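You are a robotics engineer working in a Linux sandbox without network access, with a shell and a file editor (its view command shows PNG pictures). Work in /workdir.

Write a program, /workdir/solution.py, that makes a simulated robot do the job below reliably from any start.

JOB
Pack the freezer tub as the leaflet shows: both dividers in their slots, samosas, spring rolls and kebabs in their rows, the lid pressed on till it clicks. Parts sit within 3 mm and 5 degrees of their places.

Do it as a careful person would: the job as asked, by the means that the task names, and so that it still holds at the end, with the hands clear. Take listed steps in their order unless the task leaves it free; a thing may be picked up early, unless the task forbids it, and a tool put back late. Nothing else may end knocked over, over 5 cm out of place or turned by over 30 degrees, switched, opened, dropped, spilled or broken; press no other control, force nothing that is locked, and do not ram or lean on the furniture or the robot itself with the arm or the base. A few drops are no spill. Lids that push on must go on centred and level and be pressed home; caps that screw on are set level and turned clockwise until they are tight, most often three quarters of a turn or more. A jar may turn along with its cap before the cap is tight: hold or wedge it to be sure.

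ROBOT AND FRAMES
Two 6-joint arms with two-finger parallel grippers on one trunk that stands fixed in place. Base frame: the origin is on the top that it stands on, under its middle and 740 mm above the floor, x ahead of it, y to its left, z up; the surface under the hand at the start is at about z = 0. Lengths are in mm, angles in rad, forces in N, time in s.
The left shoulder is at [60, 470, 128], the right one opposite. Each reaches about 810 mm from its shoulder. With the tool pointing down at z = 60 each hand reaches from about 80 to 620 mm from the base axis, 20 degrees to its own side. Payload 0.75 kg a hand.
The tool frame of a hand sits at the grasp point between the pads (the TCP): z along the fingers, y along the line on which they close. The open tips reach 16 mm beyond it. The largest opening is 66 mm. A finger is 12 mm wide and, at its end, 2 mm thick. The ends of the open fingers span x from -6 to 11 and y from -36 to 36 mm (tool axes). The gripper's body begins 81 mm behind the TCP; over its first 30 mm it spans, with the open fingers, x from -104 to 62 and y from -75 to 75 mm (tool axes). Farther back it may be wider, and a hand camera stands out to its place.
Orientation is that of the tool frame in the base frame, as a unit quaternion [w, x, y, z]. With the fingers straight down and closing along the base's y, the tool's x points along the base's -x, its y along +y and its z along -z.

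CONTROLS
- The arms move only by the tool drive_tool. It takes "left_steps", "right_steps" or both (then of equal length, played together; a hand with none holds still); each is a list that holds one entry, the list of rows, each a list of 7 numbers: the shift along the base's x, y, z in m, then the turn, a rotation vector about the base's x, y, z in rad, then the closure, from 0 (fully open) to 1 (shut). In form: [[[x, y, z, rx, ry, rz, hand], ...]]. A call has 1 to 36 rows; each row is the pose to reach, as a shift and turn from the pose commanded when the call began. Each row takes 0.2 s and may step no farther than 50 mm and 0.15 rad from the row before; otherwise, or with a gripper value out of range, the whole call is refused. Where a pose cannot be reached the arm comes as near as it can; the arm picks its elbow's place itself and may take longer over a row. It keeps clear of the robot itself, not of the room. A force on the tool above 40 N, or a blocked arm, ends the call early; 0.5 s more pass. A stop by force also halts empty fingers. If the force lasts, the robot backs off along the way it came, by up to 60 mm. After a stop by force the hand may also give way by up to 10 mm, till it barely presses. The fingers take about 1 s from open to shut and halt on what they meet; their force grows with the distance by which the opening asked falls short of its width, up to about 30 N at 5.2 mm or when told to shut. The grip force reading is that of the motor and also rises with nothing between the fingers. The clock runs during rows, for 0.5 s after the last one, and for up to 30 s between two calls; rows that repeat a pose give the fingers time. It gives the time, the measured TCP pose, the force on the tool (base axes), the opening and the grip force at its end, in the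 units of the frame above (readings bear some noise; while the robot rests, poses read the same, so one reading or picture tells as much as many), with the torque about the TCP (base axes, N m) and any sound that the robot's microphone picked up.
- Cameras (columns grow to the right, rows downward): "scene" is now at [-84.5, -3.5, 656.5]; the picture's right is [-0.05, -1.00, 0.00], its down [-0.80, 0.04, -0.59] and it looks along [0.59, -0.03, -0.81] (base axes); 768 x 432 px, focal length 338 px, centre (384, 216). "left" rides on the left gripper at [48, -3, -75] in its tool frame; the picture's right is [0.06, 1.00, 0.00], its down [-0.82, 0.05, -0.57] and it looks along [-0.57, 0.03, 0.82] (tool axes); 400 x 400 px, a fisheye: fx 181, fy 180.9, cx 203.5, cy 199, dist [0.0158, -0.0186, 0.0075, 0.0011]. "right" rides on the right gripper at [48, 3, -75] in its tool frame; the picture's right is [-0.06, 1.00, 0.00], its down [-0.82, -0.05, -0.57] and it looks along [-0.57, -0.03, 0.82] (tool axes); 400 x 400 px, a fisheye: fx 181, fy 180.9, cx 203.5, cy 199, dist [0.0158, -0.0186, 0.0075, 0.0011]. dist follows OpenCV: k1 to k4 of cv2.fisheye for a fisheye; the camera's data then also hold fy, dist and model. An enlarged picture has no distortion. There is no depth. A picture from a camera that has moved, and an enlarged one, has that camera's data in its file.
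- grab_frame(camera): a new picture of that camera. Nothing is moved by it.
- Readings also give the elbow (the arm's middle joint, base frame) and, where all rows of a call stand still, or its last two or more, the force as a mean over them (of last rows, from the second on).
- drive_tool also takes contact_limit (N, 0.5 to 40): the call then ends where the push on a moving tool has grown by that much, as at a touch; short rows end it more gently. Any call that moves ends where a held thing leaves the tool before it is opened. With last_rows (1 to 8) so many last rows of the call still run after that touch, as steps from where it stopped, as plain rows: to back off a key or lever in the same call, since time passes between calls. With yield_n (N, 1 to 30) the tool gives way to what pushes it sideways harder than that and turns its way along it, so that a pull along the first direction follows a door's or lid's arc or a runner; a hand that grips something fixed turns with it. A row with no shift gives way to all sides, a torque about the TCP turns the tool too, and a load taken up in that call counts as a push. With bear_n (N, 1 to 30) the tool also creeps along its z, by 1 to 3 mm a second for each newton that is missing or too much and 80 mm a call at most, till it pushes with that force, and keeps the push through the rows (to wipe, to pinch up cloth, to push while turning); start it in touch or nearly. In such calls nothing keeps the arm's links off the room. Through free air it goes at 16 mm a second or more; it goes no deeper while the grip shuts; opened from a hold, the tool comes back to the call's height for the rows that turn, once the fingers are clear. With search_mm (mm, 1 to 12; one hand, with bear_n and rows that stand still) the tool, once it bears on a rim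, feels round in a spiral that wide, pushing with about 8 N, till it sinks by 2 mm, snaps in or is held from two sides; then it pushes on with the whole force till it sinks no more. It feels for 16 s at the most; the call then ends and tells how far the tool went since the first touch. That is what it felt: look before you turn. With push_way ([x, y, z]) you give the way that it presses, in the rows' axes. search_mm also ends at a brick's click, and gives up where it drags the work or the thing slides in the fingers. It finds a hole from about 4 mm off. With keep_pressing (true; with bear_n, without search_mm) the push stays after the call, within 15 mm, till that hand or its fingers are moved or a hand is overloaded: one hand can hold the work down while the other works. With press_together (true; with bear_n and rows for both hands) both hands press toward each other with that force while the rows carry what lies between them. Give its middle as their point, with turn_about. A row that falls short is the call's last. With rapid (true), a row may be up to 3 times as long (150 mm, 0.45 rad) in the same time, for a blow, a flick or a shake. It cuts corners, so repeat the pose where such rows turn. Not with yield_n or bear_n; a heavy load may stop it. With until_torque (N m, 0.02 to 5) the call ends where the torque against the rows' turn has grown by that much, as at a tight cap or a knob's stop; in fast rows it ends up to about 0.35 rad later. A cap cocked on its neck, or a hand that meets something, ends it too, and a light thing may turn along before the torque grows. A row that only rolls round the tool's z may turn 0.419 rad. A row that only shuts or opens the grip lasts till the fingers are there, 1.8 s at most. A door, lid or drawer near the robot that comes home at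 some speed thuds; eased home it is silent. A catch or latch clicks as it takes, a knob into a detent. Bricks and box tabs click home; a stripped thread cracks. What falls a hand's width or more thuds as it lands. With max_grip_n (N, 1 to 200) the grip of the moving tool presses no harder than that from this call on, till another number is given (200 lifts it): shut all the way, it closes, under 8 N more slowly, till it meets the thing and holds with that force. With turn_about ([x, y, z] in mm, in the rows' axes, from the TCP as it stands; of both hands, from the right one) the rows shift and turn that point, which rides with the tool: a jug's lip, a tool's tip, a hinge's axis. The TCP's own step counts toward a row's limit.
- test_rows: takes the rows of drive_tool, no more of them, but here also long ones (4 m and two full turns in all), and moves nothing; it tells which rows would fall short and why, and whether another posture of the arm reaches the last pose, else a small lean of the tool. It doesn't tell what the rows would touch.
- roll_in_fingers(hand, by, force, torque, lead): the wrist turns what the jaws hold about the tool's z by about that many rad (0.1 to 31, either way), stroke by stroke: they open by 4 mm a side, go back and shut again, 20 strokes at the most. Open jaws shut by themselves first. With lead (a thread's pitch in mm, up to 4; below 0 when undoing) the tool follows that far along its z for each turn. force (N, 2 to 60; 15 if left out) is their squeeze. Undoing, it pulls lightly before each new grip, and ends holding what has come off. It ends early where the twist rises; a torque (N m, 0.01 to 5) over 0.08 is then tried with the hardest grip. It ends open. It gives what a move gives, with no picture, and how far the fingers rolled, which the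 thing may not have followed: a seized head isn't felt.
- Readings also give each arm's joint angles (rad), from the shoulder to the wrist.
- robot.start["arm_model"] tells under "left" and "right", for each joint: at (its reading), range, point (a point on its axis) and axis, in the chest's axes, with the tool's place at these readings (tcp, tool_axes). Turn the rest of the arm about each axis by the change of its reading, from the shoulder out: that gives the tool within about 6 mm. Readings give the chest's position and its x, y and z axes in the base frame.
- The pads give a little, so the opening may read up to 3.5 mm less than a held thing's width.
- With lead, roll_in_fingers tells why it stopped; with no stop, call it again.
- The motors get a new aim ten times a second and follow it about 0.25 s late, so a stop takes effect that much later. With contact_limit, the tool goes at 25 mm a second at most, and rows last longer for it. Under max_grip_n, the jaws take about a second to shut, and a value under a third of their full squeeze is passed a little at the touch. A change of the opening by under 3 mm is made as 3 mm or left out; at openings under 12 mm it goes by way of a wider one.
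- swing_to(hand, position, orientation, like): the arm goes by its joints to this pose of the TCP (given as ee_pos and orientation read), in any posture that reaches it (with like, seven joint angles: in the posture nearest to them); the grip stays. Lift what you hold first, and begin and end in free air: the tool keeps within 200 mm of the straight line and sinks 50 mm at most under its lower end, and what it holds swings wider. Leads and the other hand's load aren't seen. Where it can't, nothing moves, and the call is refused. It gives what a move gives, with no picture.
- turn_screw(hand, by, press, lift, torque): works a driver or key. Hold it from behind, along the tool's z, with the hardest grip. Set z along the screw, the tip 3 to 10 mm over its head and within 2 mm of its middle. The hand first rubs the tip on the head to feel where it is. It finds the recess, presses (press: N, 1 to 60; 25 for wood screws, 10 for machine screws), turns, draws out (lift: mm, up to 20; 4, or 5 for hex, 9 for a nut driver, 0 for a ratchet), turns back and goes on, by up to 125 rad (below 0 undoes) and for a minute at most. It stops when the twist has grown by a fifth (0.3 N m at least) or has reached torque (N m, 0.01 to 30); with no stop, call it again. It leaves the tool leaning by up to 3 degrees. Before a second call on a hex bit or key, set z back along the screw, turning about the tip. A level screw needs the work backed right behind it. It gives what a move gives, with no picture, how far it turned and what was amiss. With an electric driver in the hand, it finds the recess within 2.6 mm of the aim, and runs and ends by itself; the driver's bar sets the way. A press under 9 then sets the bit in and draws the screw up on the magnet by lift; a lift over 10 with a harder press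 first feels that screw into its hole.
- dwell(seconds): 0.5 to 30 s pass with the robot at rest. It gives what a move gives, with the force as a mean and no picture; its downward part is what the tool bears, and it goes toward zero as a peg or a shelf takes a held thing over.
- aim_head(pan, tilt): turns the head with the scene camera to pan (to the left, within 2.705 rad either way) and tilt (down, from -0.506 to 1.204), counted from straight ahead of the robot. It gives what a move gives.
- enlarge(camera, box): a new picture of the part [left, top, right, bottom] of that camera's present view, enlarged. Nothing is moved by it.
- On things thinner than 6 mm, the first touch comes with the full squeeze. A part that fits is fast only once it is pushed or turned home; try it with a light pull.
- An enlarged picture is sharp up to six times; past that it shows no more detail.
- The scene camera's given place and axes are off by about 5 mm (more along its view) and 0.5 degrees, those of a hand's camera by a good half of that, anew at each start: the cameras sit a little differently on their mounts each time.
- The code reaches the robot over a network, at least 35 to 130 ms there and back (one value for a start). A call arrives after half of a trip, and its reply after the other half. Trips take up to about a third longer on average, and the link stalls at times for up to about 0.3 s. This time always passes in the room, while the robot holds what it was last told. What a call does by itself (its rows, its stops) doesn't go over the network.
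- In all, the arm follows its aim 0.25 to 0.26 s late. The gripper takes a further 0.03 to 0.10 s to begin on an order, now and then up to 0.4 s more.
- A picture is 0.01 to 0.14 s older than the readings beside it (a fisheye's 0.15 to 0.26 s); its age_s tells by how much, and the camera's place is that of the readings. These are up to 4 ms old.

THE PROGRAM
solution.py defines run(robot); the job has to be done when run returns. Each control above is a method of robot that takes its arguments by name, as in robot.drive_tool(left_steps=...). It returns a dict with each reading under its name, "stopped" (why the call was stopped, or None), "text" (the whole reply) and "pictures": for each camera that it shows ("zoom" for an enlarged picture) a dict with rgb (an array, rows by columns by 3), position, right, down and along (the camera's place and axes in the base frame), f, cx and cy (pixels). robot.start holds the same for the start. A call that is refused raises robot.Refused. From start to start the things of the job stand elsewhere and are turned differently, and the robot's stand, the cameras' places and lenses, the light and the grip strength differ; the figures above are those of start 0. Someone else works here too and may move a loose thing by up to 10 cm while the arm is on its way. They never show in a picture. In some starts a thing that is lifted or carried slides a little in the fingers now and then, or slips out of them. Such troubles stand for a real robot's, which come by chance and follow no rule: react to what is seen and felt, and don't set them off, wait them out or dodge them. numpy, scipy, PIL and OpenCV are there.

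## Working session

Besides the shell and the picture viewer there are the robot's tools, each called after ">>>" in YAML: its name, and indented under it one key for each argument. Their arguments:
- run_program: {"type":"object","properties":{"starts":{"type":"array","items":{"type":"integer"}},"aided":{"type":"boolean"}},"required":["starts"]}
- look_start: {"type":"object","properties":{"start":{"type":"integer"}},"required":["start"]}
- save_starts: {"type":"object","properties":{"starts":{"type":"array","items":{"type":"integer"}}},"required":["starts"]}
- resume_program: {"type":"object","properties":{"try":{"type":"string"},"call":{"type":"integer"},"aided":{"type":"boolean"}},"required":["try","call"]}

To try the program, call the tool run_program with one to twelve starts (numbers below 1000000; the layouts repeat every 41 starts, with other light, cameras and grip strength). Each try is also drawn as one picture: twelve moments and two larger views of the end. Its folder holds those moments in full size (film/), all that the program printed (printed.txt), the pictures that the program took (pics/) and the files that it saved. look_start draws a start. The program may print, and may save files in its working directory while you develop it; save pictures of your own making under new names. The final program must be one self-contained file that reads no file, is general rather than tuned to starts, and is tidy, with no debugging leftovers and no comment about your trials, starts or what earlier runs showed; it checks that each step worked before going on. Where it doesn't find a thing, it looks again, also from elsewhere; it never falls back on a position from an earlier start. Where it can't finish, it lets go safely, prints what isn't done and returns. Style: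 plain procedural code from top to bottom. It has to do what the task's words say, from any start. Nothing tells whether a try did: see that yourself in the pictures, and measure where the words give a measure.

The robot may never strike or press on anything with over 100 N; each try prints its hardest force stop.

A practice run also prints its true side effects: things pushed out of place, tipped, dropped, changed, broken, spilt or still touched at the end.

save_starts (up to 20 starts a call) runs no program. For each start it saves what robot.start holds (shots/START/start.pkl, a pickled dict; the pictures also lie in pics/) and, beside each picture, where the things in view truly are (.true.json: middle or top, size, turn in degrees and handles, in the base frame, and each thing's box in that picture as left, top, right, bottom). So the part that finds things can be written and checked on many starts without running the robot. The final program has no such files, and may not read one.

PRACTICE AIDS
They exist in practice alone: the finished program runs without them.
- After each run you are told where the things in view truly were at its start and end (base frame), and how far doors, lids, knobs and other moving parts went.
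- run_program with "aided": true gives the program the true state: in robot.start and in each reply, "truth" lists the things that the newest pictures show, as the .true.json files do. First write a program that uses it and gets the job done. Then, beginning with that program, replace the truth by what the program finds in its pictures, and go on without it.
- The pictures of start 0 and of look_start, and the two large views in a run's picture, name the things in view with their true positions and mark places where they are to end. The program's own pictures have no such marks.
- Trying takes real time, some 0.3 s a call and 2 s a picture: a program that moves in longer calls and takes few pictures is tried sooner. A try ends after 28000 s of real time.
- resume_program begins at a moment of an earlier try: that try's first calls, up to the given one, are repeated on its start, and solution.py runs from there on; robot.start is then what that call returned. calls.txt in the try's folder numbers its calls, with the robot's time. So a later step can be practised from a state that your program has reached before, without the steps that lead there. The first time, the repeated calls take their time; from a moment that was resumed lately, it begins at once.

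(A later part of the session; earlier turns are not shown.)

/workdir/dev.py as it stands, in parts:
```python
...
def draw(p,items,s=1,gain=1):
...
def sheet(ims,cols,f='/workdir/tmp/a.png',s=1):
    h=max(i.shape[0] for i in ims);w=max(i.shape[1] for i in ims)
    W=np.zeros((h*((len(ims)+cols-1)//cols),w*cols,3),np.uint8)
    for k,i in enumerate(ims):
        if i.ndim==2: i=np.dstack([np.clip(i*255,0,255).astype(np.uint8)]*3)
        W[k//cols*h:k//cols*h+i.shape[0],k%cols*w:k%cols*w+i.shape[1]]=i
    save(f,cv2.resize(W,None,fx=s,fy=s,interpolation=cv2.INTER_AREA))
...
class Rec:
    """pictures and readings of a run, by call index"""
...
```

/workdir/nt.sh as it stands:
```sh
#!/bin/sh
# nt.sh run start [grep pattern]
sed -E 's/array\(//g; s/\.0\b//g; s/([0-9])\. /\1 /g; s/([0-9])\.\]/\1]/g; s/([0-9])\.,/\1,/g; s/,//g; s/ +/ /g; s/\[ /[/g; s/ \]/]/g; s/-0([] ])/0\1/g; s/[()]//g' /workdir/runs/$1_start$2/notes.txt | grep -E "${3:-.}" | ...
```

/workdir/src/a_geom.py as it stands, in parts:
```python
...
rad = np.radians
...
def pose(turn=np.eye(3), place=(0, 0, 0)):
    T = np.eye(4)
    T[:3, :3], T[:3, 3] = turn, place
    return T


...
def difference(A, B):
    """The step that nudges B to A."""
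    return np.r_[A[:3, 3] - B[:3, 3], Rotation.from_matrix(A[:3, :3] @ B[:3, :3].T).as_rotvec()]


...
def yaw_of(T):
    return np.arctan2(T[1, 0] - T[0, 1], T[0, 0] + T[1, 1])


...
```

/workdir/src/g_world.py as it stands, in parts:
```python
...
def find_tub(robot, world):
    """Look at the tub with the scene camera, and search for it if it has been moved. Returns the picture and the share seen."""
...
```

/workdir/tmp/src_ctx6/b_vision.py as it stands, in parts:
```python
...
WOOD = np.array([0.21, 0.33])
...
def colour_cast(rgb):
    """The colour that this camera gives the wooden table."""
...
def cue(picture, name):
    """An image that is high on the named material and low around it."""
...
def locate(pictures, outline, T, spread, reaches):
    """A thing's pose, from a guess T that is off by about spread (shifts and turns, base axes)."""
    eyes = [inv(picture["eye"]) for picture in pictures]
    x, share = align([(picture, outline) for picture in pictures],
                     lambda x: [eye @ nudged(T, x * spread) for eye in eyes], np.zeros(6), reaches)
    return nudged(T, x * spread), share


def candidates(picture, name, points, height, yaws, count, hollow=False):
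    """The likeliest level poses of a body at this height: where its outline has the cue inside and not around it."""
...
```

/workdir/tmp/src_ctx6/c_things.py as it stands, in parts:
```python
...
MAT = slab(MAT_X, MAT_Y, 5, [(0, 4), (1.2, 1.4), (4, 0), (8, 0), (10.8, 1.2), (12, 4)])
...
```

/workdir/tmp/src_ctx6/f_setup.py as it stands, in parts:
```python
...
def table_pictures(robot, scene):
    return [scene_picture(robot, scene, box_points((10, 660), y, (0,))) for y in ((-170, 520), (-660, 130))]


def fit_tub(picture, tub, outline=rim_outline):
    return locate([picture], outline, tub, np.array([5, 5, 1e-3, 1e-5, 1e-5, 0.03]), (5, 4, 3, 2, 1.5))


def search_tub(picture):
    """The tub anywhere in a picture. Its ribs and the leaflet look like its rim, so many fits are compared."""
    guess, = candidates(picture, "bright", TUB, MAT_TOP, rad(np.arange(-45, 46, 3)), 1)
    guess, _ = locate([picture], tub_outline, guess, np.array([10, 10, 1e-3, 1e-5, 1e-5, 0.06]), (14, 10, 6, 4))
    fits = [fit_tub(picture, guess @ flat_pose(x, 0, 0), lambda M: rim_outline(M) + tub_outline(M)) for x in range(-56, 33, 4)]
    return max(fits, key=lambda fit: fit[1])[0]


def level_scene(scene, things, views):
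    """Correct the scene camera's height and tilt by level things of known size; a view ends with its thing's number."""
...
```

>>> run_program:
  starts: [50,47,56,41,42,43,44,45,58,59]
  aided: true

```text
start 50: the program ran to its end; ended at 1395 s after 814 calls; force stops 0; side effects: none; picture: runs/028_start50/film.png
truly, at the start (base frame, mm): freezer tub middle [402.0, -108.0, 33.0], turned -90.0 degrees; teal divider middle [245.0, -108.0, 38.0], turned -90.0 degrees; teal divider middle [205.0, -108.0, 38.0], turned -90.0 degrees; samosa middle [147.0, 339.0, 11.0], turned 10.0 degrees; samosa middle [369.0, 168.0, 23.0], turned -122.0 degrees; samosa middle [504.0, 174.0, 23.0], turned 28.0 degrees; spring roll middle [455.0, 264.0, 24.0], turned -6.0 degrees; spring roll middle [365.0, 280.0, 24.0], turned -94.0 degrees; spring roll middle [295.0, 280.0, 24.0], turned -88.0 degrees; spring roll middle [231.0, 154.0, 24.0], turned -18.0 degrees; kebab middle [465.0, 87.0, 21.0], turned -90.0 degrees; kebab middle [365.0, 69.0, 21.0], turned 128.0 degrees; kebab middle [270.0, 75.0, 21.0], turned -156.0 degrees; kebab middle [150.0, 115.0, 9.0], turned 65.0 degrees; clear lid middle [308.0, -435.0, 27.0], turned 109.0 degrees; yellow napkin middle [386.0, -694.0, 18.0], its own corners [[355.0, -717.0, 1.0], [272.0, -658.0, 13.0], [461.0, -722.0, 18.0], [483.0, -760.0, 1.0]], 20% lying open
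truly, at the end (base frame, mm): freezer tub middle [401.0, -108.0, 33.0], turned -90.0 degrees; teal divider middle [401.0, -164.0, 34.0], turned 180.0 degrees; teal divider middle [402.0, -59.0, 34.0], turned 180.0 degrees; samosa middle [338.0, -17.0, 26.0], turned 90.0 degrees; samosa middle [411.0, -17.0, 27.0], turned -90.0 degrees; samosa middle [470.0, -9.0, 27.0], turned 29.0 degrees; spring roll middle [428.0, -110.0, 28.0], turned -90.0 degrees; spring roll middle [320.0, -111.0, 28.0], turned -90.0 degrees; spring roll middle [376.0, -112.0, 28.0], turned -89.0 degrees; spring roll middle [482.0, -113.0, 28.0], turned -90.0 degrees; kebab middle [375.0, -203.0, 25.0], turned -60.0 degrees; kebab middle [428.0, -203.0, 25.0], turned 143.0 degrees; kebab middle [482.0, -203.0, 25.0], turned 143.0 degrees; kebab middle [320.0, -202.0, 25.0], turned -100.0 degrees; clear lid middle [308.0, -435.0, 27.0], turned 109.0 degrees; yellow napkin middle [386.0, -694.0, 18.0], its own corners [[355.0, -717.0, 1.0], [272.0, -658.0, 13.0], [461.0, -722.0, 18.0], [483.0, -760.0, 1.0]], 20% lying open
tries 11322122214120 worst (340.0, 13) (19.0, 13)
The tub is packed and closed.
calls 815 pics 243 cpu 74

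start 47: the program ran to its end; ended at 1526 s after 874 calls; force stops 0; side effects: none; picture: runs/028_start47/film.png
truly, at the start (base frame, mm): freezer tub middle [402.0, -8.0, 33.0], turned -90.0 degrees; teal divider middle [245.0, -8.0, 38.0], turned -90.0 degrees; teal divider middle [205.0, -8.0, 38.0], turned -90.0 degrees; samosa middle [112.0, 287.0, 11.0], turned 76.0 degrees; samosa middle [353.0, 273.0, 23.0], turned -102.0 degrees; samosa middle [452.0, 304.0, 23.0], turned -172.0 degrees; spring roll middle [515.0, 335.0, 24.0], turned -84.0 degrees; spring roll middle [368.0, 395.0, 24.0], turned -179.0 degrees; spring roll middle [257.0, 173.0, 24.0], turned -15.0 degrees; spring roll middle [187.0, 293.0, 24.0], turned 76.0 degrees; kebab middle [464.0, 171.0, 21.0], turned -135.0 degrees; kebab middle [340.0, 168.0, 21.0], turned -77.0 degrees; kebab middle [149.0, 99.0, 9.0], turned -49.0 degrees; kebab middle [206.0, 390.0, 21.0], turned -102.0 degrees; clear lid middle [350.0, -300.0, 27.0], turned 0.0 degrees; yellow napkin middle [386.0, -594.0, 18.0], its own corners [[355.0, -617.0, 1.0], [272.0, -558.0, 13.0], [461.0, -622.0, 18.0], [483.0, -660.0, 1.0]], 20% lying open
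truly, at the end (base frame, mm): freezer tub middle [403.0, -7.0, 33.0], turned -90.0 degrees; teal divider middle [403.0, -63.0, 34.0], turned -180.0 degrees; teal divider middle [403.0, 42.0, 34.0], turned 0.0 degrees; samosa middle [410.0, 85.0, 26.0], turned 90.0 degrees; samosa middle [471.0, 76.0, 27.0], turned 150.0 degrees; samosa middle [328.0, 77.0, 27.0], turned 153.0 degrees; spring roll middle [430.0, -10.0, 28.0], turned -90.0 degrees; spring roll middle [483.0, -10.0, 28.0], turned 90.0 degrees; spring roll middle [398.0, 57.0, 42.0], turned 0.0 degrees; spring roll middle [376.0, -12.0, 28.0], turned 90.0 degrees; kebab middle [464.0, 171.0, 21.0], turned -135.0 degrees; kebab middle [340.0, 168.0, 21.0], turned -77.0 degrees; kebab middle [149.0, 99.0, 9.0], turned -49.0 degrees; kebab middle [206.0, 390.0, 21.0], turned -102.0 degrees; clear lid middle [350.0, -300.0, 27.0], turned 0.0 degrees; yellow napkin middle [386.0, -594.0, 18.0], its own corners [[355.0, -617.0, 1.0], [272.0, -558.0, 13.0], [461.0, -622.0, 18.0], [483.0, -660.0, 1.0]], 20% lying open
tries 114221231200000 worst (297.8, 13) (90.0, 13)
Not done: spring roll, kebab, kebab, kebab, kebab, lid
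calls 875 pics 302 cpu 156

start 56: the program ran to its end; ended at 1666 s after 989 calls; force stops 0; side effects: none; picture: runs/028_start56/film.png
truly, at the start (base frame, mm): freezer tub middle [402.0, -8.0, 33.0], turned -90.0 degrees; teal divider middle [245.0, -8.0, 38.0], turned -90.0 degrees; teal divider middle [205.0, -8.0, 38.0], turned -90.0 degrees; samosa middle [123.0, 46.0, 11.0], turned 156.0 degrees; samosa middle [359.0, 353.0, 23.0], turned 91.0 degrees; samosa middle [436.0, 393.0, 23.0], turned 95.0 degrees; spring roll middle [538.0, 376.0, 19.0], turned 38.0 degrees; spring roll middle [537.0, 292.0, 20.0], turned -176.0 degrees; spring roll middle [302.0, 470.0, 12.0], turned -6.0 degrees; spring roll middle [206.0, 336.0, 24.0], turned -108.0 degrees; kebab middle [502.0, 182.0, 21.0], turned -2.0 degrees; kebab middle [381.0, 169.0, 21.0], turned 46.0 degrees; kebab middle [163.0, 215.0, 15.0], turned 129.0 degrees; kebab middle [281.0, 330.0, 21.0], turned 50.0 degrees; clear lid middle [350.0, -300.0, 27.0], turned 0.0 degrees; yellow napkin middle [386.0, -594.0, 18.0], its own corners [[355.0, -617.0, 1.0], [272.0, -558.0, 13.0], [461.0, -622.0, 18.0], [483.0, -660.0, 1.0]], 20% lying open
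truly, at the end (base frame, mm): freezer tub middle [402.0, -6.0, 33.0], turned -90.0 degrees; teal divider middle [402.0, -62.0, 34.0], turned -180.0 degrees; teal divider middle [402.0, 42.0, 34.0], turned 0.0 degrees; samosa middle [471.0, 77.0, 27.0], turned 150.0 degrees; samosa middle [397.0, 92.0, 27.0], turned 30.0 degrees; samosa middle [339.0, 84.0, 27.0], turned -90.0 degrees; spring roll middle [374.0, -10.0, 28.0], turned -90.0 degrees; spring roll middle [321.0, -11.0, 28.0], turned 90.0 degrees; spring roll middle [482.0, -9.0, 28.0], turned -90.0 degrees; spring roll middle [429.0, -10.0, 28.0], turned -89.0 degrees; kebab middle [375.0, -101.0, 25.0], turned -64.0 degrees; kebab middle [429.0, -102.0, 25.0], turned -14.0 degrees; kebab middle [321.0, -101.0, 25.0], turned -32.0 degrees; kebab middle [482.0, -101.0, 25.0], turned 1.0 degrees; clear lid middle [350.0, -300.0, 27.0], turned 0.0 degrees; yellow napkin middle [386.0, -594.0, 18.0], its own corners [[355.0, -617.0, 1.0], [272.0, -558.0, 13.0], [461.0, -622.0, 18.0], [483.0, -660.0, 1.0]], 20% lying open
tries 11622122262120 worst (298.6, 13) (90.0, 13)
The tub is packed and closed.
calls 990 pics 294 cpu 133

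start 41: the program ran to its end; ended at 14 s after 27 calls; force stops 0; side effects: none; picture: runs/028_start41/film.png
truly, at the start (base frame, mm): freezer tub middle [402.0, -8.0, 33.0], turned -90.0 degrees; teal divider middle [245.0, -8.0, 38.0], turned -90.0 degrees; teal divider middle [205.0, -8.0, 38.0], turned -90.0 degrees; samosa middle [146.0, 318.0, 11.0], turned -133.0 degrees; samosa middle [397.0, 280.0, 23.0], turned -31.0 degrees; samosa middle [534.0, 360.0, 14.0], turned 36.0 degrees; spring roll middle [435.0, 380.0, 24.0], turned -87.0 degrees; spring roll middle [355.0, 393.0, 24.0], turned -88.0 degrees; spring roll middle [153.0, 148.0, 12.0], turned -115.0 degrees; spring roll middle [306.0, 267.0, 24.0], turned -93.0 degrees; kebab middle [465.0, 187.0, 21.0], turned -90.0 degrees; kebab middle [385.0, 187.0, 21.0], turned -20.0 degrees; kebab middle [155.0, 63.0, 9.0], turned 179.0 degrees; kebab middle [237.0, 274.0, 21.0], turned -31.0 degrees; clear lid middle [378.0, -304.0, 27.0], turned 0.0 degrees; yellow napkin middle [386.0, -594.0, 18.0], its own corners [[355.0, -617.0, 1.0], [272.0, -558.0, 13.0], [461.0, -622.0, 18.0], [483.0, -660.0, 1.0]], 20% lying open
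truly, at the end (base frame, mm): freezer tub middle [402.0, -8.0, 33.0], turned -90.0 degrees; teal divider middle [245.0, -8.0, 38.0], turned -90.0 degrees; teal divider middle [205.0, -8.0, 38.0], turned -90.0 degrees; samosa middle [146.0, 318.0, 11.0], turned -133.0 degrees; samosa middle [397.0, 280.0, 23.0], turned -31.0 degrees; samosa middle [534.0, 360.0, 14.0], turned 36.0 degrees; spring roll middle [435.0, 380.0, 24.0], turned -87.0 degrees; spring roll middle [355.0, 393.0, 24.0], turned -88.0 degrees; spring roll middle [153.0, 148.0, 12.0], turned -115.0 degrees; spring roll middle [306.0, 267.0, 24.0], turned -93.0 degrees; kebab middle [465.0, 187.0, 21.0], turned -90.0 degrees; kebab middle [385.0, 187.0, 21.0], turned -20.0 degrees; kebab middle [155.0, 63.0, 9.0], turned 179.0 degrees; kebab middle [237.0, 274.0, 21.0], turned -31.0 degrees; clear lid middle [378.0, -304.0, 27.0], turned 0.0 degrees; yellow napkin middle [386.0, -594.0, 18.0], its own corners [[355.0, -617.0, 1.0], [272.0, -558.0, 13.0], [461.0, -622.0, 18.0], [483.0, -660.0, 1.0]], 20% lying open
Nothing is done: the tub could not be made out.
calls 28 pics 22 cpu 8

start 42: the program ran to its end; ended at 652 s after 384 calls; force stops 0; side effects: none; picture: runs/028_start42/film.png
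truly, at the start (base frame, mm): freezer tub middle [402.0, -8.0, 33.0], turned -90.0 degrees; teal divider middle [245.0, -8.0, 38.0], turned -90.0 degrees; teal divider middle [205.0, -8.0, 38.0], turned -90.0 degrees; samosa middle [136.0, 288.0, 11.0], turned 169.0 degrees; samosa middle [517.0, 362.0, 23.0], turned -157.0 degrees; samosa middle [513.0, 268.0, 23.0], turned 149.0 degrees; spring roll middle [435.0, 380.0, 24.0], turned -87.0 degrees; spring roll middle [365.0, 380.0, 24.0], turned -94.0 degrees; spring roll middle [279.0, 332.0, 24.0], turned -106.0 degrees; spring roll middle [165.0, 164.0, 20.0], turned 136.0 degrees; kebab middle [482.0, 170.0, 21.0], turned 137.0 degrees; kebab middle [385.0, 187.0, 21.0], turned -20.0 degrees; kebab middle [140.0, 75.0, 9.0], turned 149.0 degrees; kebab middle [282.0, 206.0, 21.0], turned -99.0 degrees; clear lid middle [340.0, -339.0, 27.0], turned 14.0 degrees; yellow napkin middle [386.0, -594.0, 18.0], its own corners [[355.0, -617.0, 1.0], [272.0, -558.0, 13.0], [461.0, -622.0, 18.0], [483.0, -660.0, 1.0]], 20% lying open
truly, at the end (base frame, mm): freezer tub middle [404.0, -9.0, 33.0], turned -90.0 degrees; teal divider middle [404.0, -65.0, 34.0], turned -180.0 degrees; teal divider middle [404.0, 39.0, 34.0], turned 0.0 degrees; samosa middle [400.0, 75.0, 27.0], turned 151.0 degrees; samosa middle [472.0, 73.0, 27.0], turned 150.0 degrees; samosa middle [492.0, 140.0, 26.0], turned 145.0 degrees; spring roll middle [435.0, 380.0, 24.0], turned -87.0 degrees; spring roll middle [365.0, 380.0, 24.0], turned -94.0 degrees; spring roll middle [279.0, 332.0, 24.0], turned -106.0 degrees; spring roll middle [165.0, 164.0, 19.0], turned 136.0 degrees; kebab middle [482.0, 169.0, 21.0], turned 143.0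 degrees; kebab middle [385.0, 187.0, 21.0], turned -20.0 degrees; kebab middle [140.0, 75.0, 9.0], turned 149.0 degrees; kebab middle [282.0, 206.0, 21.0], turned -99.0 degrees; clear lid middle [340.0, -339.0, 27.0], turned 14.0 degrees; yellow napkin middle [386.0, -594.0, 18.0], its own corners [[355.0, -617.0, 1.0], [272.0, -558.0, 13.0], [461.0, -622.0, 18.0], [483.0, -660.0, 1.0]], 20% lying open
tries 114210000000000 worst (365.4, 5) (76.0, 13)
Not done: samosa, spring roll, spring roll, spring roll, spring roll, kebab, kebab, kebab, kebab, lid
calls 385 pics 130 cpu 62

start 43: the program ran to its end; ended at 1474 s after 876 calls; force stops 0; side effects: none; picture: runs/028_start43/film.png
truly, at the start (base frame, mm): freezer tub middle [402.0, -8.0, 33.0], turned -90.0 degrees; teal divider middle [245.0, -8.0, 38.0], turned -90.0 degrees; teal divider middle [205.0, -8.0, 38.0], turned -90.0 degrees; samosa middle [253.0, 276.0, 23.0], turned -82.0 degrees; samosa middle [366.0, 291.0, 23.0], turned 27.0 degrees; samosa middle [468.0, 317.0, 23.0], turned 77.0 degrees; spring roll middle [516.0, 419.0, 24.0], turned -102.0 degrees; spring roll middle [552.0, 287.0, 12.0], turned 107.0 degrees; spring roll middle [271.0, 386.0, 24.0], turned -88.0 degrees; spring roll middle [132.0, 306.0, 12.0], turned 61.0 degrees; kebab middle [465.0, 187.0, 21.0], turned -90.0 degrees; kebab middle [396.0, 173.0, 21.0], turned -112.0 degrees; kebab middle [116.0, 177.0, 9.0], turned 69.0 degrees; kebab middle [140.0, 22.0, 9.0], turned -119.0 degrees; clear lid middle [309.0, -293.0, 27.0], turned 180.0 degrees; yellow napkin middle [386.0, -594.0, 18.0], its own corners [[355.0, -617.0, 1.0], [272.0, -558.0, 13.0], [461.0, -622.0, 18.0], [483.0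, -660.0, 1.0]], 20% lying open
truly, at the end (base frame, mm): freezer tub middle [400.0, -8.0, 33.0], turned -90.0 degrees; teal divider middle [400.0, -64.0, 34.0], turned -180.0 degrees; teal divider middle [399.0, 41.0, 34.0], turned 0.0 degrees; samosa middle [336.0, 83.0, 27.0], turned -90.0 degrees; samosa middle [468.0, 89.0, 26.0], turned -151.0 degrees; samosa middle [396.0, 90.0, 27.0], turned 30.0 degrees; spring roll middle [374.0, -11.0, 28.0], turned 90.0 degrees; spring roll middle [318.0, -12.0, 28.0], turned 89.0 degrees; spring roll middle [428.0, -12.0, 28.0], turned -89.0 degrees; spring roll middle [481.0, -11.0, 28.0], turned -91.0 degrees; kebab middle [373.0, -103.0, 25.0], turned 165.0 degrees; kebab middle [319.0, -103.0, 25.0], turned -37.0 degrees; kebab middle [427.0, -102.0, 25.0], turned -6.0 degrees; kebab middle [480.0, -102.0, 25.0], turned -118.0 degrees; clear lid middle [309.0, -293.0, 27.0], turned 180.0 degrees; yellow napkin middle [386.0, -594.0, 18.0], its own corners [[355.0, -617.0, 1.0], [272.0, -558.0, 13.0], [461.0, -622.0, 18.0], [483.0, -660.0, 1.0]], 20% lying open
tries 11322241215120 worst (299.2, 13) (90.0, 13)
The tub is packed and closed.
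calls 877 pics 266 cpu 112

start 44: the program ran to its end; ended at 929 s after 560 calls; force stops 0; side effects: none; picture: runs/028_start44/film.png
truly, at the start (base frame, mm): freezer tub middle [405.0, -145.0, 33.0], turned -90.0 degrees; teal divider middle [245.0, -108.0, 38.0], turned -90.0 degrees; teal divider middle [205.0, -108.0, 38.0], turned -90.0 degrees; samosa middle [224.0, 210.0, 23.0], turned 124.0 degrees; samosa middle [359.0, 211.0, 23.0], turned -4.0 degrees; samosa middle [453.0, 176.0, 23.0], turned -86.0 degrees; spring roll middle [486.0, 302.0, 24.0], turned 110.0 degrees; spring roll middle [365.0, 305.0, 24.0], turned 166.0 degrees; spring roll middle [295.0, 280.0, 24.0], turned -88.0 degrees; spring roll middle [133.0, 273.0, 12.0], turned -118.0 degrees; kebab middle [465.0, 87.0, 21.0], turned -90.0 degrees; kebab middle [385.0, 87.0, 21.0], turned -20.0 degrees; kebab middle [135.0, 152.0, 9.0], turned -115.0 degrees; kebab middle [137.0, 45.0, 9.0], turned 170.0 degrees; clear lid middle [305.0, -446.0, 27.0], turned 85.0 degrees; yellow napkin middle [386.0, -694.0, 18.0], its own corners [[355.0, -717.0, 1.0], [272.0, -658.0, 13.0], [461.0, -722.0, 18.0], [483.0, -760.0, 1.0]], 20% lying open
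truly, at the end (base frame, mm): freezer tub middle [405.0, -146.0, 33.0], turned -90.0 degrees; teal divider middle [406.0, -96.0, 34.0], turned 180.0 degrees; teal divider middle [405.0, -201.0, 34.0], turned 180.0 degrees; samosa middle [474.0, -62.0, 27.0], turned 151.0 degrees; samosa middle [412.0, 84.0, 26.0], turned -71.0 degrees; samosa middle [403.0, -47.0, 27.0], turned 30.0 degrees; spring roll middle [486.0, 302.0, 24.0], turned 110.0 degrees; spring roll middle [365.0, 305.0, 24.0], turned 166.0 degrees; spring roll middle [295.0, 280.0, 24.0], turned -88.0 degrees; spring roll middle [133.0, 273.0, 12.0], turned -118.0 degrees; kebab middle [465.0, 87.0, 21.0], turned -90.0 degrees; kebab middle [383.0, 87.0, 21.0], turned -21.0 degrees; kebab middle [135.0, 152.0, 9.0], turned -115.0 degrees; kebab middle [137.0, 45.0, 9.0], turned 170.0 degrees; clear lid middle [305.0, -446.0, 27.0], turned 86.0 degrees; yellow napkin middle [386.0, -694.0, 18.0], its own corners [[355.0, -717.0, 1.0], [272.0, -658.0, 13.0], [461.0, -722.0, 18.0], [483.0, -760.0, 1.0]], 20% lying open
tries 119410000000000 worst (451.5, 5) (20.0, 5)
Not done: samosa, spring roll, spring roll, spring roll, spring roll, kebab, kebab, kebab, kebab, lid
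calls 561 pics 191 cpu 95

start 45: the program ran to its end; ended at 744 s after 452 calls; force stops 0; side effects: none; picture: runs/028_start45/film.png
truly, at the start (base frame, mm): freezer tub middle [402.0, -58.0, 33.0], turned -90.0 degrees; teal divider middle [245.0, -58.0, 38.0], turned -90.0 degrees; teal divider middle [205.0, -58.0, 38.0], turned -90.0 degrees; samosa middle [126.0, 314.0, 11.0], turned -37.0 degrees; samosa middle [353.0, 223.0, 23.0], turned -102.0 degrees; samosa middle [453.0, 226.0, 23.0], turned -86.0 degrees; spring roll middle [396.0, 335.0, 24.0], turned 143.0 degrees; spring roll middle [538.0, 255.0, 19.0], turned 55.0 degrees; spring roll middle [272.0, 359.0, 24.0], turned -91.0 degrees; spring roll middle [288.0, 154.0, 24.0], turned 180.0 degrees; kebab middle [454.0, 136.0, 21.0], turned 93.0 degrees; kebab middle [385.0, 137.0, 21.0], turned -20.0 degrees; kebab middle [155.0, 209.0, 9.0], turned -139.0 degrees; kebab middle [199.0, 101.0, 21.0], turned -63.0 degrees; clear lid middle [350.0, -350.0, 27.0], turned 0.0 degrees; yellow napkin middle [386.0, -644.0, 18.0], its own corners [[355.0, -667.0, 1.0], [272.0, -608.0, 13.0], [461.0, -672.0, 18.0], [483.0, -710.0, 1.0]], 20% lying open
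truly, at the end (base frame, mm): freezer tub middle [404.0, -58.0, 33.0], turned -90.0 degrees; teal divider middle [404.0, -9.0, 34.0], turned -180.0 degrees; teal divider middle [404.0, -113.0, 34.0], turned -180.0 degrees; samosa middle [400.0, 25.0, 27.0], turned 151.0 degrees; samosa middle [471.0, 39.0, 27.0], turned 28.0 degrees; samosa middle [339.0, 34.0, 27.0], turned -90.0 degrees; spring roll middle [396.0, 335.0, 24.0], turned 143.0 degrees; spring roll middle [535.0, 258.0, 19.0], turned 56.0 degrees; spring roll middle [502.0, -58.0, 30.0], turned -90.0 degrees; spring roll middle [288.0, 154.0, 24.0], turned 180.0 degrees; kebab middle [454.0, 136.0, 21.0], turned 93.0 degrees; kebab middle [385.0, 137.0, 21.0], turned -20.0 degrees; kebab middle [155.0, 209.0, 9.0], turned -139.0 degrees; kebab middle [199.0, 101.0, 21.0], turned -63.0 degrees; clear lid middle [350.0, -350.0, 27.0], turned 0.0 degrees; yellow napkin middle [386.0, -644.0, 18.0], its own corners [[355.0, -667.0, 1.0], [272.0, -608.0, 13.0], [461.0, -672.0, 18.0], [483.0, -710.0, 1.0]], 20% lying open
tries 113221200000000 worst (297.0, 13) (90.0, 13)
Not done: spring roll, spring roll, spring roll, spring roll, kebab, kebab, kebab, kebab, lid
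calls 453 pics 156 cpu 52

start 58: the program ran to its end; ended at 1416 s after 847 calls; force stops 0; side effects: none; picture: runs/028_start58/film.png
truly, at the start (base frame, mm): freezer tub middle [402.0, -8.0, 33.0], turned -90.0 degrees; teal divider middle [245.0, -8.0, 38.0], turned -90.0 degrees; teal divider middle [205.0, -8.0, 38.0], turned -90.0 degrees; samosa middle [153.0, 279.0, 11.0], turned -83.0 degrees; samosa middle [353.0, 273.0, 23.0], turned -102.0 degrees; samosa middle [453.0, 276.0, 23.0], turned -86.0 degrees; spring roll middle [497.0, 395.0, 24.0], turned 1.0 degrees; spring roll middle [381.0, 376.0, 24.0], turned -90.0 degrees; spring roll middle [220.0, 269.0, 24.0], turned 78.0 degrees; spring roll middle [222.0, 405.0, 24.0], turned -122.0 degrees; kebab middle [451.0, 181.0, 21.0], turned 3.0 degrees; kebab middle [366.0, 190.0, 21.0], turned 132.0 degrees; kebab middle [126.0, 212.0, 9.0], turned 87.0 degrees; kebab middle [137.0, 56.0, 9.0], turned -144.0 degrees; clear lid middle [350.0, -300.0, 27.0], turned 0.0 degrees; yellow napkin middle [386.0, -594.0, 18.0], its own corners [[355.0, -617.0, 1.0], [272.0, -558.0, 13.0], [461.0, -622.0, 18.0], [483.0, -660.0, 1.0]], 20% lying open
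truly, at the end (base frame, mm): freezer tub middle [403.0, -8.0, 33.0], turned -90.0 degrees; teal divider middle [403.0, -64.0, 34.0], turned -180.0 degrees; teal divider middle [403.0, 40.0, 34.0], turned 0.0 degrees; samosa middle [328.0, 76.0, 26.0], turned -29.0 degrees; samosa middle [472.0, 74.0, 27.0], turned 150.0 degrees; samosa middle [399.0, 88.0, 27.0], turned 30.0 degrees; spring roll middle [378.0, -12.0, 28.0], turned -90.0 degrees; spring roll middle [431.0, -12.0, 28.0], turned -90.0 degrees; spring roll middle [483.0, -12.0, 28.0], turned -89.0 degrees; spring roll middle [322.0, -13.0, 28.0], turned -90.0 degrees; kebab middle [377.0, -104.0, 25.0], turned 61.0 degrees; kebab middle [322.0, -103.0, 25.0], turned -152.0 degrees; kebab middle [430.0, -103.0, 25.0], turned 92.0 degrees; kebab middle [483.0, -103.0, 25.0], turned -144.0 degrees; clear lid middle [350.0, -300.0, 27.0], turned 0.0 degrees; yellow napkin middle [386.0, -594.0, 18.0], its own corners [[355.0, -617.0, 1.0], [272.0, -558.0, 13.0], [461.0, -622.0, 18.0], [483.0, -660.0, 1.0]], 20% lying open
tries 11423122112240 worst (296.8, 13) (90.0, 13)
The tub is packed and closed.
calls 848 pics 257 cpu 101

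start 59: the program ran to its end; ended at 1433 s after 859 calls; force stops 0; side effects: none; picture: runs/028_start59/film.png
truly, at the start (base frame, mm): freezer tub middle [402.0, -8.0, 33.0], turned -90.0 degrees; teal divider middle [245.0, -8.0, 38.0], turned -90.0 degrees; teal divider middle [205.0, -8.0, 38.0], turned -90.0 degrees; samosa middle [149.0, 328.0, 11.0], turned -159.0 degrees; samosa middle [353.0, 273.0, 23.0], turned -102.0 degrees; samosa middle [545.0, 277.0, 13.0], turned -46.0 degrees; spring roll middle [517.0, 393.0, 24.0], turned 94.0 degrees; spring roll middle [382.0, 394.0, 24.0], turned 112.0 degrees; spring roll middle [240.0, 441.0, 21.0], turned 104.0 degrees; spring roll middle [212.0, 237.0, 24.0], turned 42.0 degrees; kebab middle [465.0, 187.0, 21.0], turned -90.0 degrees; kebab middle [385.0, 187.0, 21.0], turned -20.0 degrees; kebab middle [128.0, 36.0, 9.0], turned 45.0 degrees; kebab middle [128.0, 145.0, 9.0], turned -136.0 degrees; clear lid middle [350.0, -300.0, 27.0], turned 0.0 degrees; yellow napkin middle [386.0, -594.0, 18.0], its own corners [[355.0, -617.0, 1.0], [272.0, -558.0, 13.0], [461.0, -622.0, 18.0], [483.0, -660.0, 1.0]], 20% lying open
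truly, at the end (base frame, mm): freezer tub middle [401.0, -8.0, 33.0], turned -90.0 degrees; teal divider middle [401.0, -65.0, 34.0], turned 180.0 degrees; teal divider middle [401.0, 40.0, 34.0], turned 0.0 degrees; samosa middle [399.0, 77.0, 27.0], turned 151.0 degrees; samosa middle [468.0, 89.0, 27.0], turned 29.0 degrees; samosa middle [339.0, 82.0, 27.0], turned -90.0 degrees; spring roll middle [427.0, -12.0, 28.0], turned 90.0 degrees; spring roll middle [375.0, -13.0, 28.0], turned -90.0 degrees; spring roll middle [320.0, -12.0, 28.0], turned -90.0 degrees; spring roll middle [481.0, -11.0, 28.0], turned -90.0 degrees; kebab middle [373.0, -103.0, 25.0], turned 180.0 degrees; kebab middle [319.0, -102.0, 25.0], turned 56.0 degrees; kebab middle [481.0, -103.0, 25.0], turned 45.0 degrees; kebab middle [427.0, -104.0, 25.0], turned 87.0 degrees; clear lid middle [350.0, -300.0, 27.0], turned 0.0 degrees; yellow napkin middle [386.0, -594.0, 18.0], its own corners [[355.0, -617.0, 1.0], [272.0, -558.0, 13.0], [461.0, -622.0, 18.0], [483.0, -660.0, 1.0]], 20% lying open
tries 11432122215120 worst (296.4, 13) (90.0, 13)
The tub is packed and closed.
calls 860 pics 264 cpu 98
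```

```bash
cd /workdir && ./nt.sh 028 41; for s in 47 42 44 45; do echo == $s; ./nt.sh 028 $s "MOVE|inspect|DROPPED|LACK" 170 | tail -9; done; ls runs/028_start41/pics | head -30 | tr '\n' ' '; python - <<'EOF'
from dev import *
fs=sorted(glob.glob('runs/028_start41/pics/*.png'))
fs=[f for f in fs if '/000_' not in f]
sheet([cv2.imread(f)[...,::-1] for f in fs[4:10]],2,s=.8)
EOF
```

```text
 13 tubshare 0.58
 20 tubshare 0.44
 27 tubshare 0.42
== 47
 730 MOVE 8 spring roll none
 733 LACKING spring roll
 765 MOVE 8 spring roll right from [471.9 -565.8 10.6] cost 1.77 drop 1 lean 8
 782 inspect 0.41 [472.9 -566.2 16] [144.4 9.7] []
 817 MOVE 8 spring roll left from [469.1 -10.9 29.5] cost 23.82 drop 2 lean 14 aside
 836 inspect 0.69 [403.3 59.2 43.2] [-5.5 32.7] [[398 57 42] 0 42]
 839 LACKING spring roll
 855 MOVE 8 spring roll none
 858 LACKING spring roll
== 42
 292 MOVE 2 samosa left from [480.5 77.5 27.1] cost 0 drop None lean 0 push 1 1.76
 316 MOVE 3 samosa left from [146.4 296.1 10.4] cost 0.45 drop 1 lean 0
 329 DROPPED [141.7 287.7 66.5] 41.3
 344 inspect 0.95 resting [146.8 291.9 12.2] [-102.3 4.4] [[134 284 11] 168 0]
 347 MOVE 3 samosa left from [145.5 291.8 10.4] cost 1.65 drop 1 lean 8
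 372 MOVE 4 samosa none
 375 MOVE 4 samosa none
 378 MOVE 4 samosa none
 381 MOVE 4 samosa none
== 44
 443 MOVE 3 samosa left from [444.8 58.4 24.9] cost 7.74 drop 2 lean 32 aside
 474 MOVE 3 samosa right from [103.8 -1.1 10.5] cost 4.51 drop 4 lean 32
 492 inspect 1 resting [77.8 -68.1 12.8] [7.1 4.7] [[86 -70 11] -83 0]
 495 MOVE 3 samosa left from [78.2 -68.6 10.5] cost 4.75 drop 1 lean 24.33
 525 MOVE 3 samosa right from [405.1 -54.9 26.7] cost 0 drop 1 lean 0
 548 MOVE 4 samosa none
 551 MOVE 4 samosa none
 554 MOVE 4 samosa none
 557 MOVE 4 samosa none
== 45
 356 MOVE 4 samosa left from [455 203.1 22.6] cost 2.65 drop 1 lean 8
 379 MOVE 5 spring roll left from [276.5 364.7 23.2] cost 10.59 drop 4 lean 32.98
 407 MOVE 5 spring roll right from [487.2 -53 27.4] cost 2.32 drop 1 lean 11.31
 421 DROPPED [485.1 -49.1 79.6] 13.3
 437 inspect 0.92 [510.7 -52.1 27.2] [92 6.1] [[502 -58 30] -90 90]
 440 MOVE 5 spring roll none
 443 MOVE 5 spring roll none
 446 MOVE 5 spring roll none
 449 MOVE 5 spring roll none
000_left.json 000_left.png 000_right.json 000_right.png 000_scene.json 000_scene.png 002_left.json 002_left.png 003_zoom.json 003_zoom.png 005_right.json 005_right.png 006_zoom.json 006_zoom.png 008_scene.json 008_scene.png 009_zoom.json 009_zoom.png 010_zoom.json 010_zoom.png 011_zoom.json 011_zoom.png 012_zoom.json 012_zoom.png 013_zoom.json 013_zoom.png 015_scene.json 015_scene.png 016_zoom.json 016_zoom.png 
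```

View /workdir/tmp/a.png

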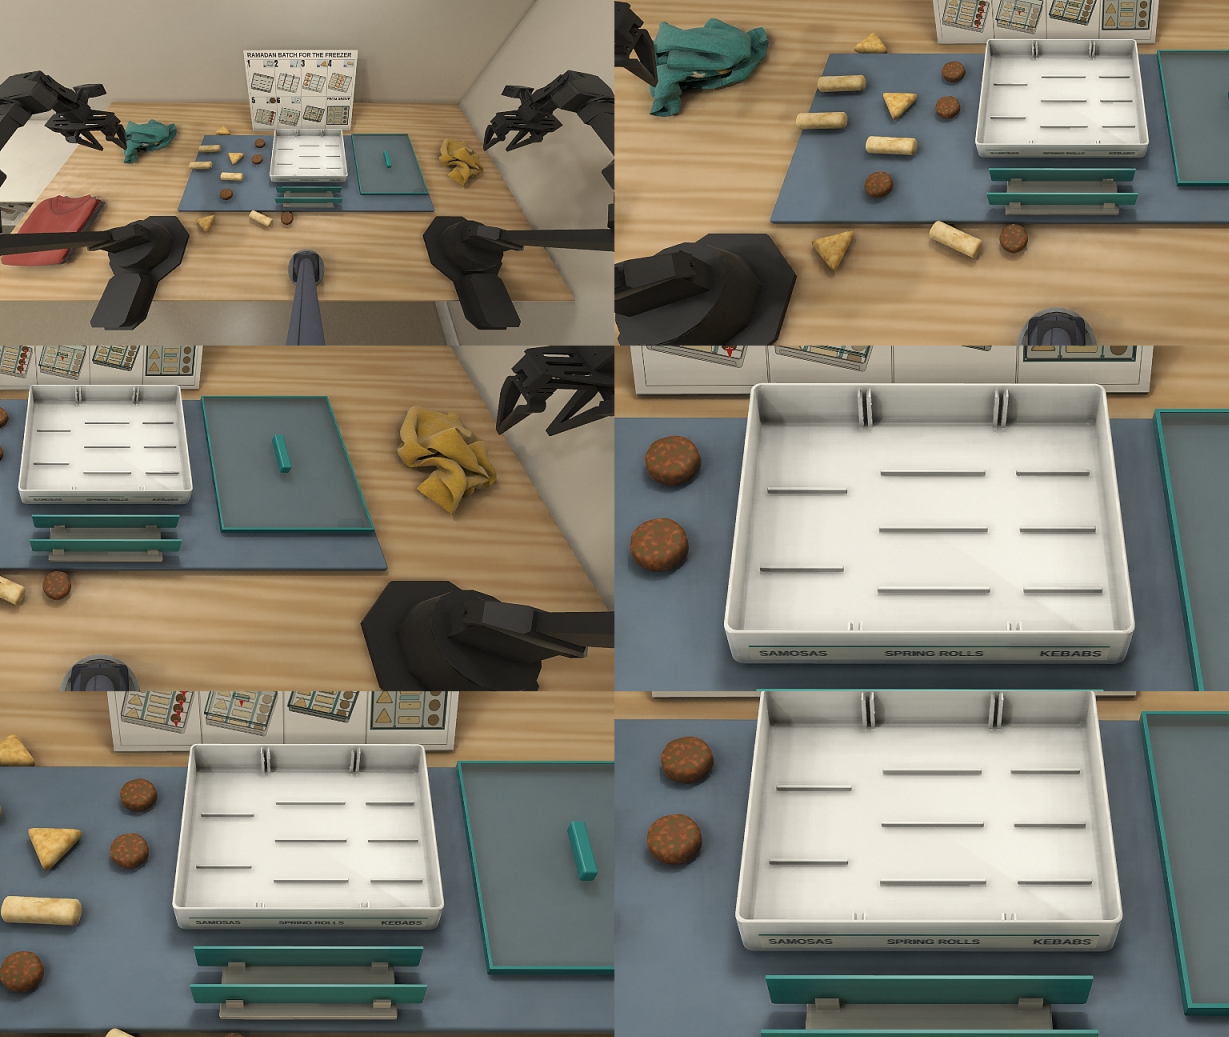

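```bash
cd /workdir && cat > t47.py <<'EOF'
from dev import *
note=print
class Replay:
    def __init__(s,r,i): s.R=Rec(r);s.i=i
    def nxt(s):
        s.i=min(k for k in s.R.files if k>s.i);n,k,r=s.R.L[s.i];key=next(iter(r['pictures']))
        return {'pictures':{key:dict(r['pictures'][key],rgb=cv2.imread(s.R.files[s.i])[...,::-1].copy())}}
    def aim_head(s,**k): pass
    def grab_frame(s,**k): return s.nxt()
    def enlarge(s,**k): return s.nxt()
robot=Replay(sys.argv[1],7)
scene = robot.grab_frame(camera="scene")["pictures"]["scene"]
axes = Rotation.from_matrix(np.c_[scene["right"], scene["down"], scene["along"]]).as_matrix()
scene = dict(scene, eye=pose(axes, scene["position"]), cast=WOOD, range=750, blocks=[]);e0=scene['eye']
print(scene['f'],scene.get('dist'),scene['position'])
halves = table_pictures(robot, scene)
scene["cast"] = colour_cast(np.vstack([picture["rgb"] for picture in halves]));print(scene['cast'])
mat, = candidates(scene, "mat", MAT, 0, rad(np.arange(-6, 7, 1)), 1);print(mat[:3,3])
mat, s = locate([scene], mat_outline, mat, np.array([10, 10, 1e-3, 1e-5, 1e-5, 0.03]), (14, 10, 6));print(mat[:3,3],s)
views = [(dict(picture, cast=scene["cast"]), mat_outline, 0) for picture in halves]
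mat, = level_scene(scene, [mat], views);print(mat[:3,3],difference(scene['eye'],e0)*[1,1,1,57,57,57])
world = {"scene": scene, "tub": search_tub(scene), "parts": [], "failures": []};print(world['tub'][:3,3],yaw_of(world['tub']))
picture, share = find_tub(robot, world);print(share,world['tub'][:3,3])
sheet([draw(dict(h,eye=scene['eye']),[(mat_outline,mat),(rim_outline,world['tub'])]) for h in halves]+[draw(picture,[(rim_outline,fit_tub(picture,world['tub'])[0])]),cue(picture,'bright')/4],2,s=.8)
EOF
python t47.py runs/028_start41
```

```text
261.3 None [-88.4  -0.1 651.7]
[0.19 0.34]
[347.5  -2.5   0. ]
[346.85  -4.3   -0.  ] 0.6791666666666667
[346.25  27.12  -0.  ] [ 0.    0.    9.49  1.65  0.31 -0.  ]
[396.9   14.43  12.  ] -0.01106954017970879Traceback (most recent call last):
  File "/workdir/t47.py", line 23, in <module>
    picture, share = find_tub(robot, world);print(share,world['tub'][:3,3])
                     ~~~~~~~~^^^^^^^^^^^^^^
  File "/workdir/src/g_world.py", line 172, in find_tub
    note("  tubshare", share) if share < 0.9 else 0  #D
    ^^^^
NameError: name 'note' is not defined. Did you mean: 'None'?
```

View /workdir/tmp/a.png

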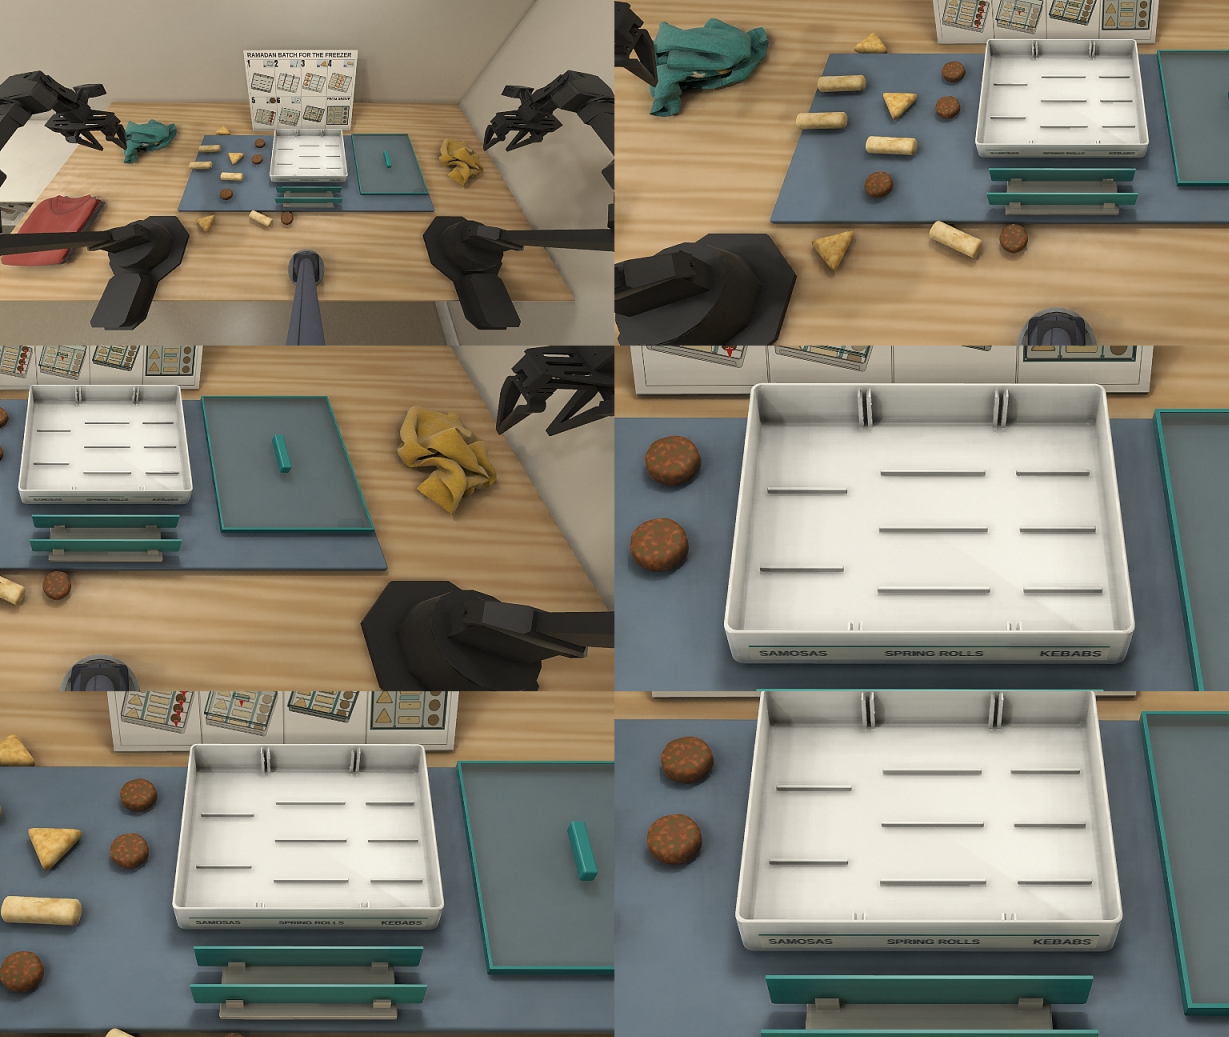

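```bash
cd /workdir && sed -i 's/^note=print/import dev;dev.note=print/' t47.py && python t47.py runs/028_start41 | tail -2
```

```text
  tubshare 0.5769230769230769
0.5769230769230769 [396.9   14.43  12.  ]
```

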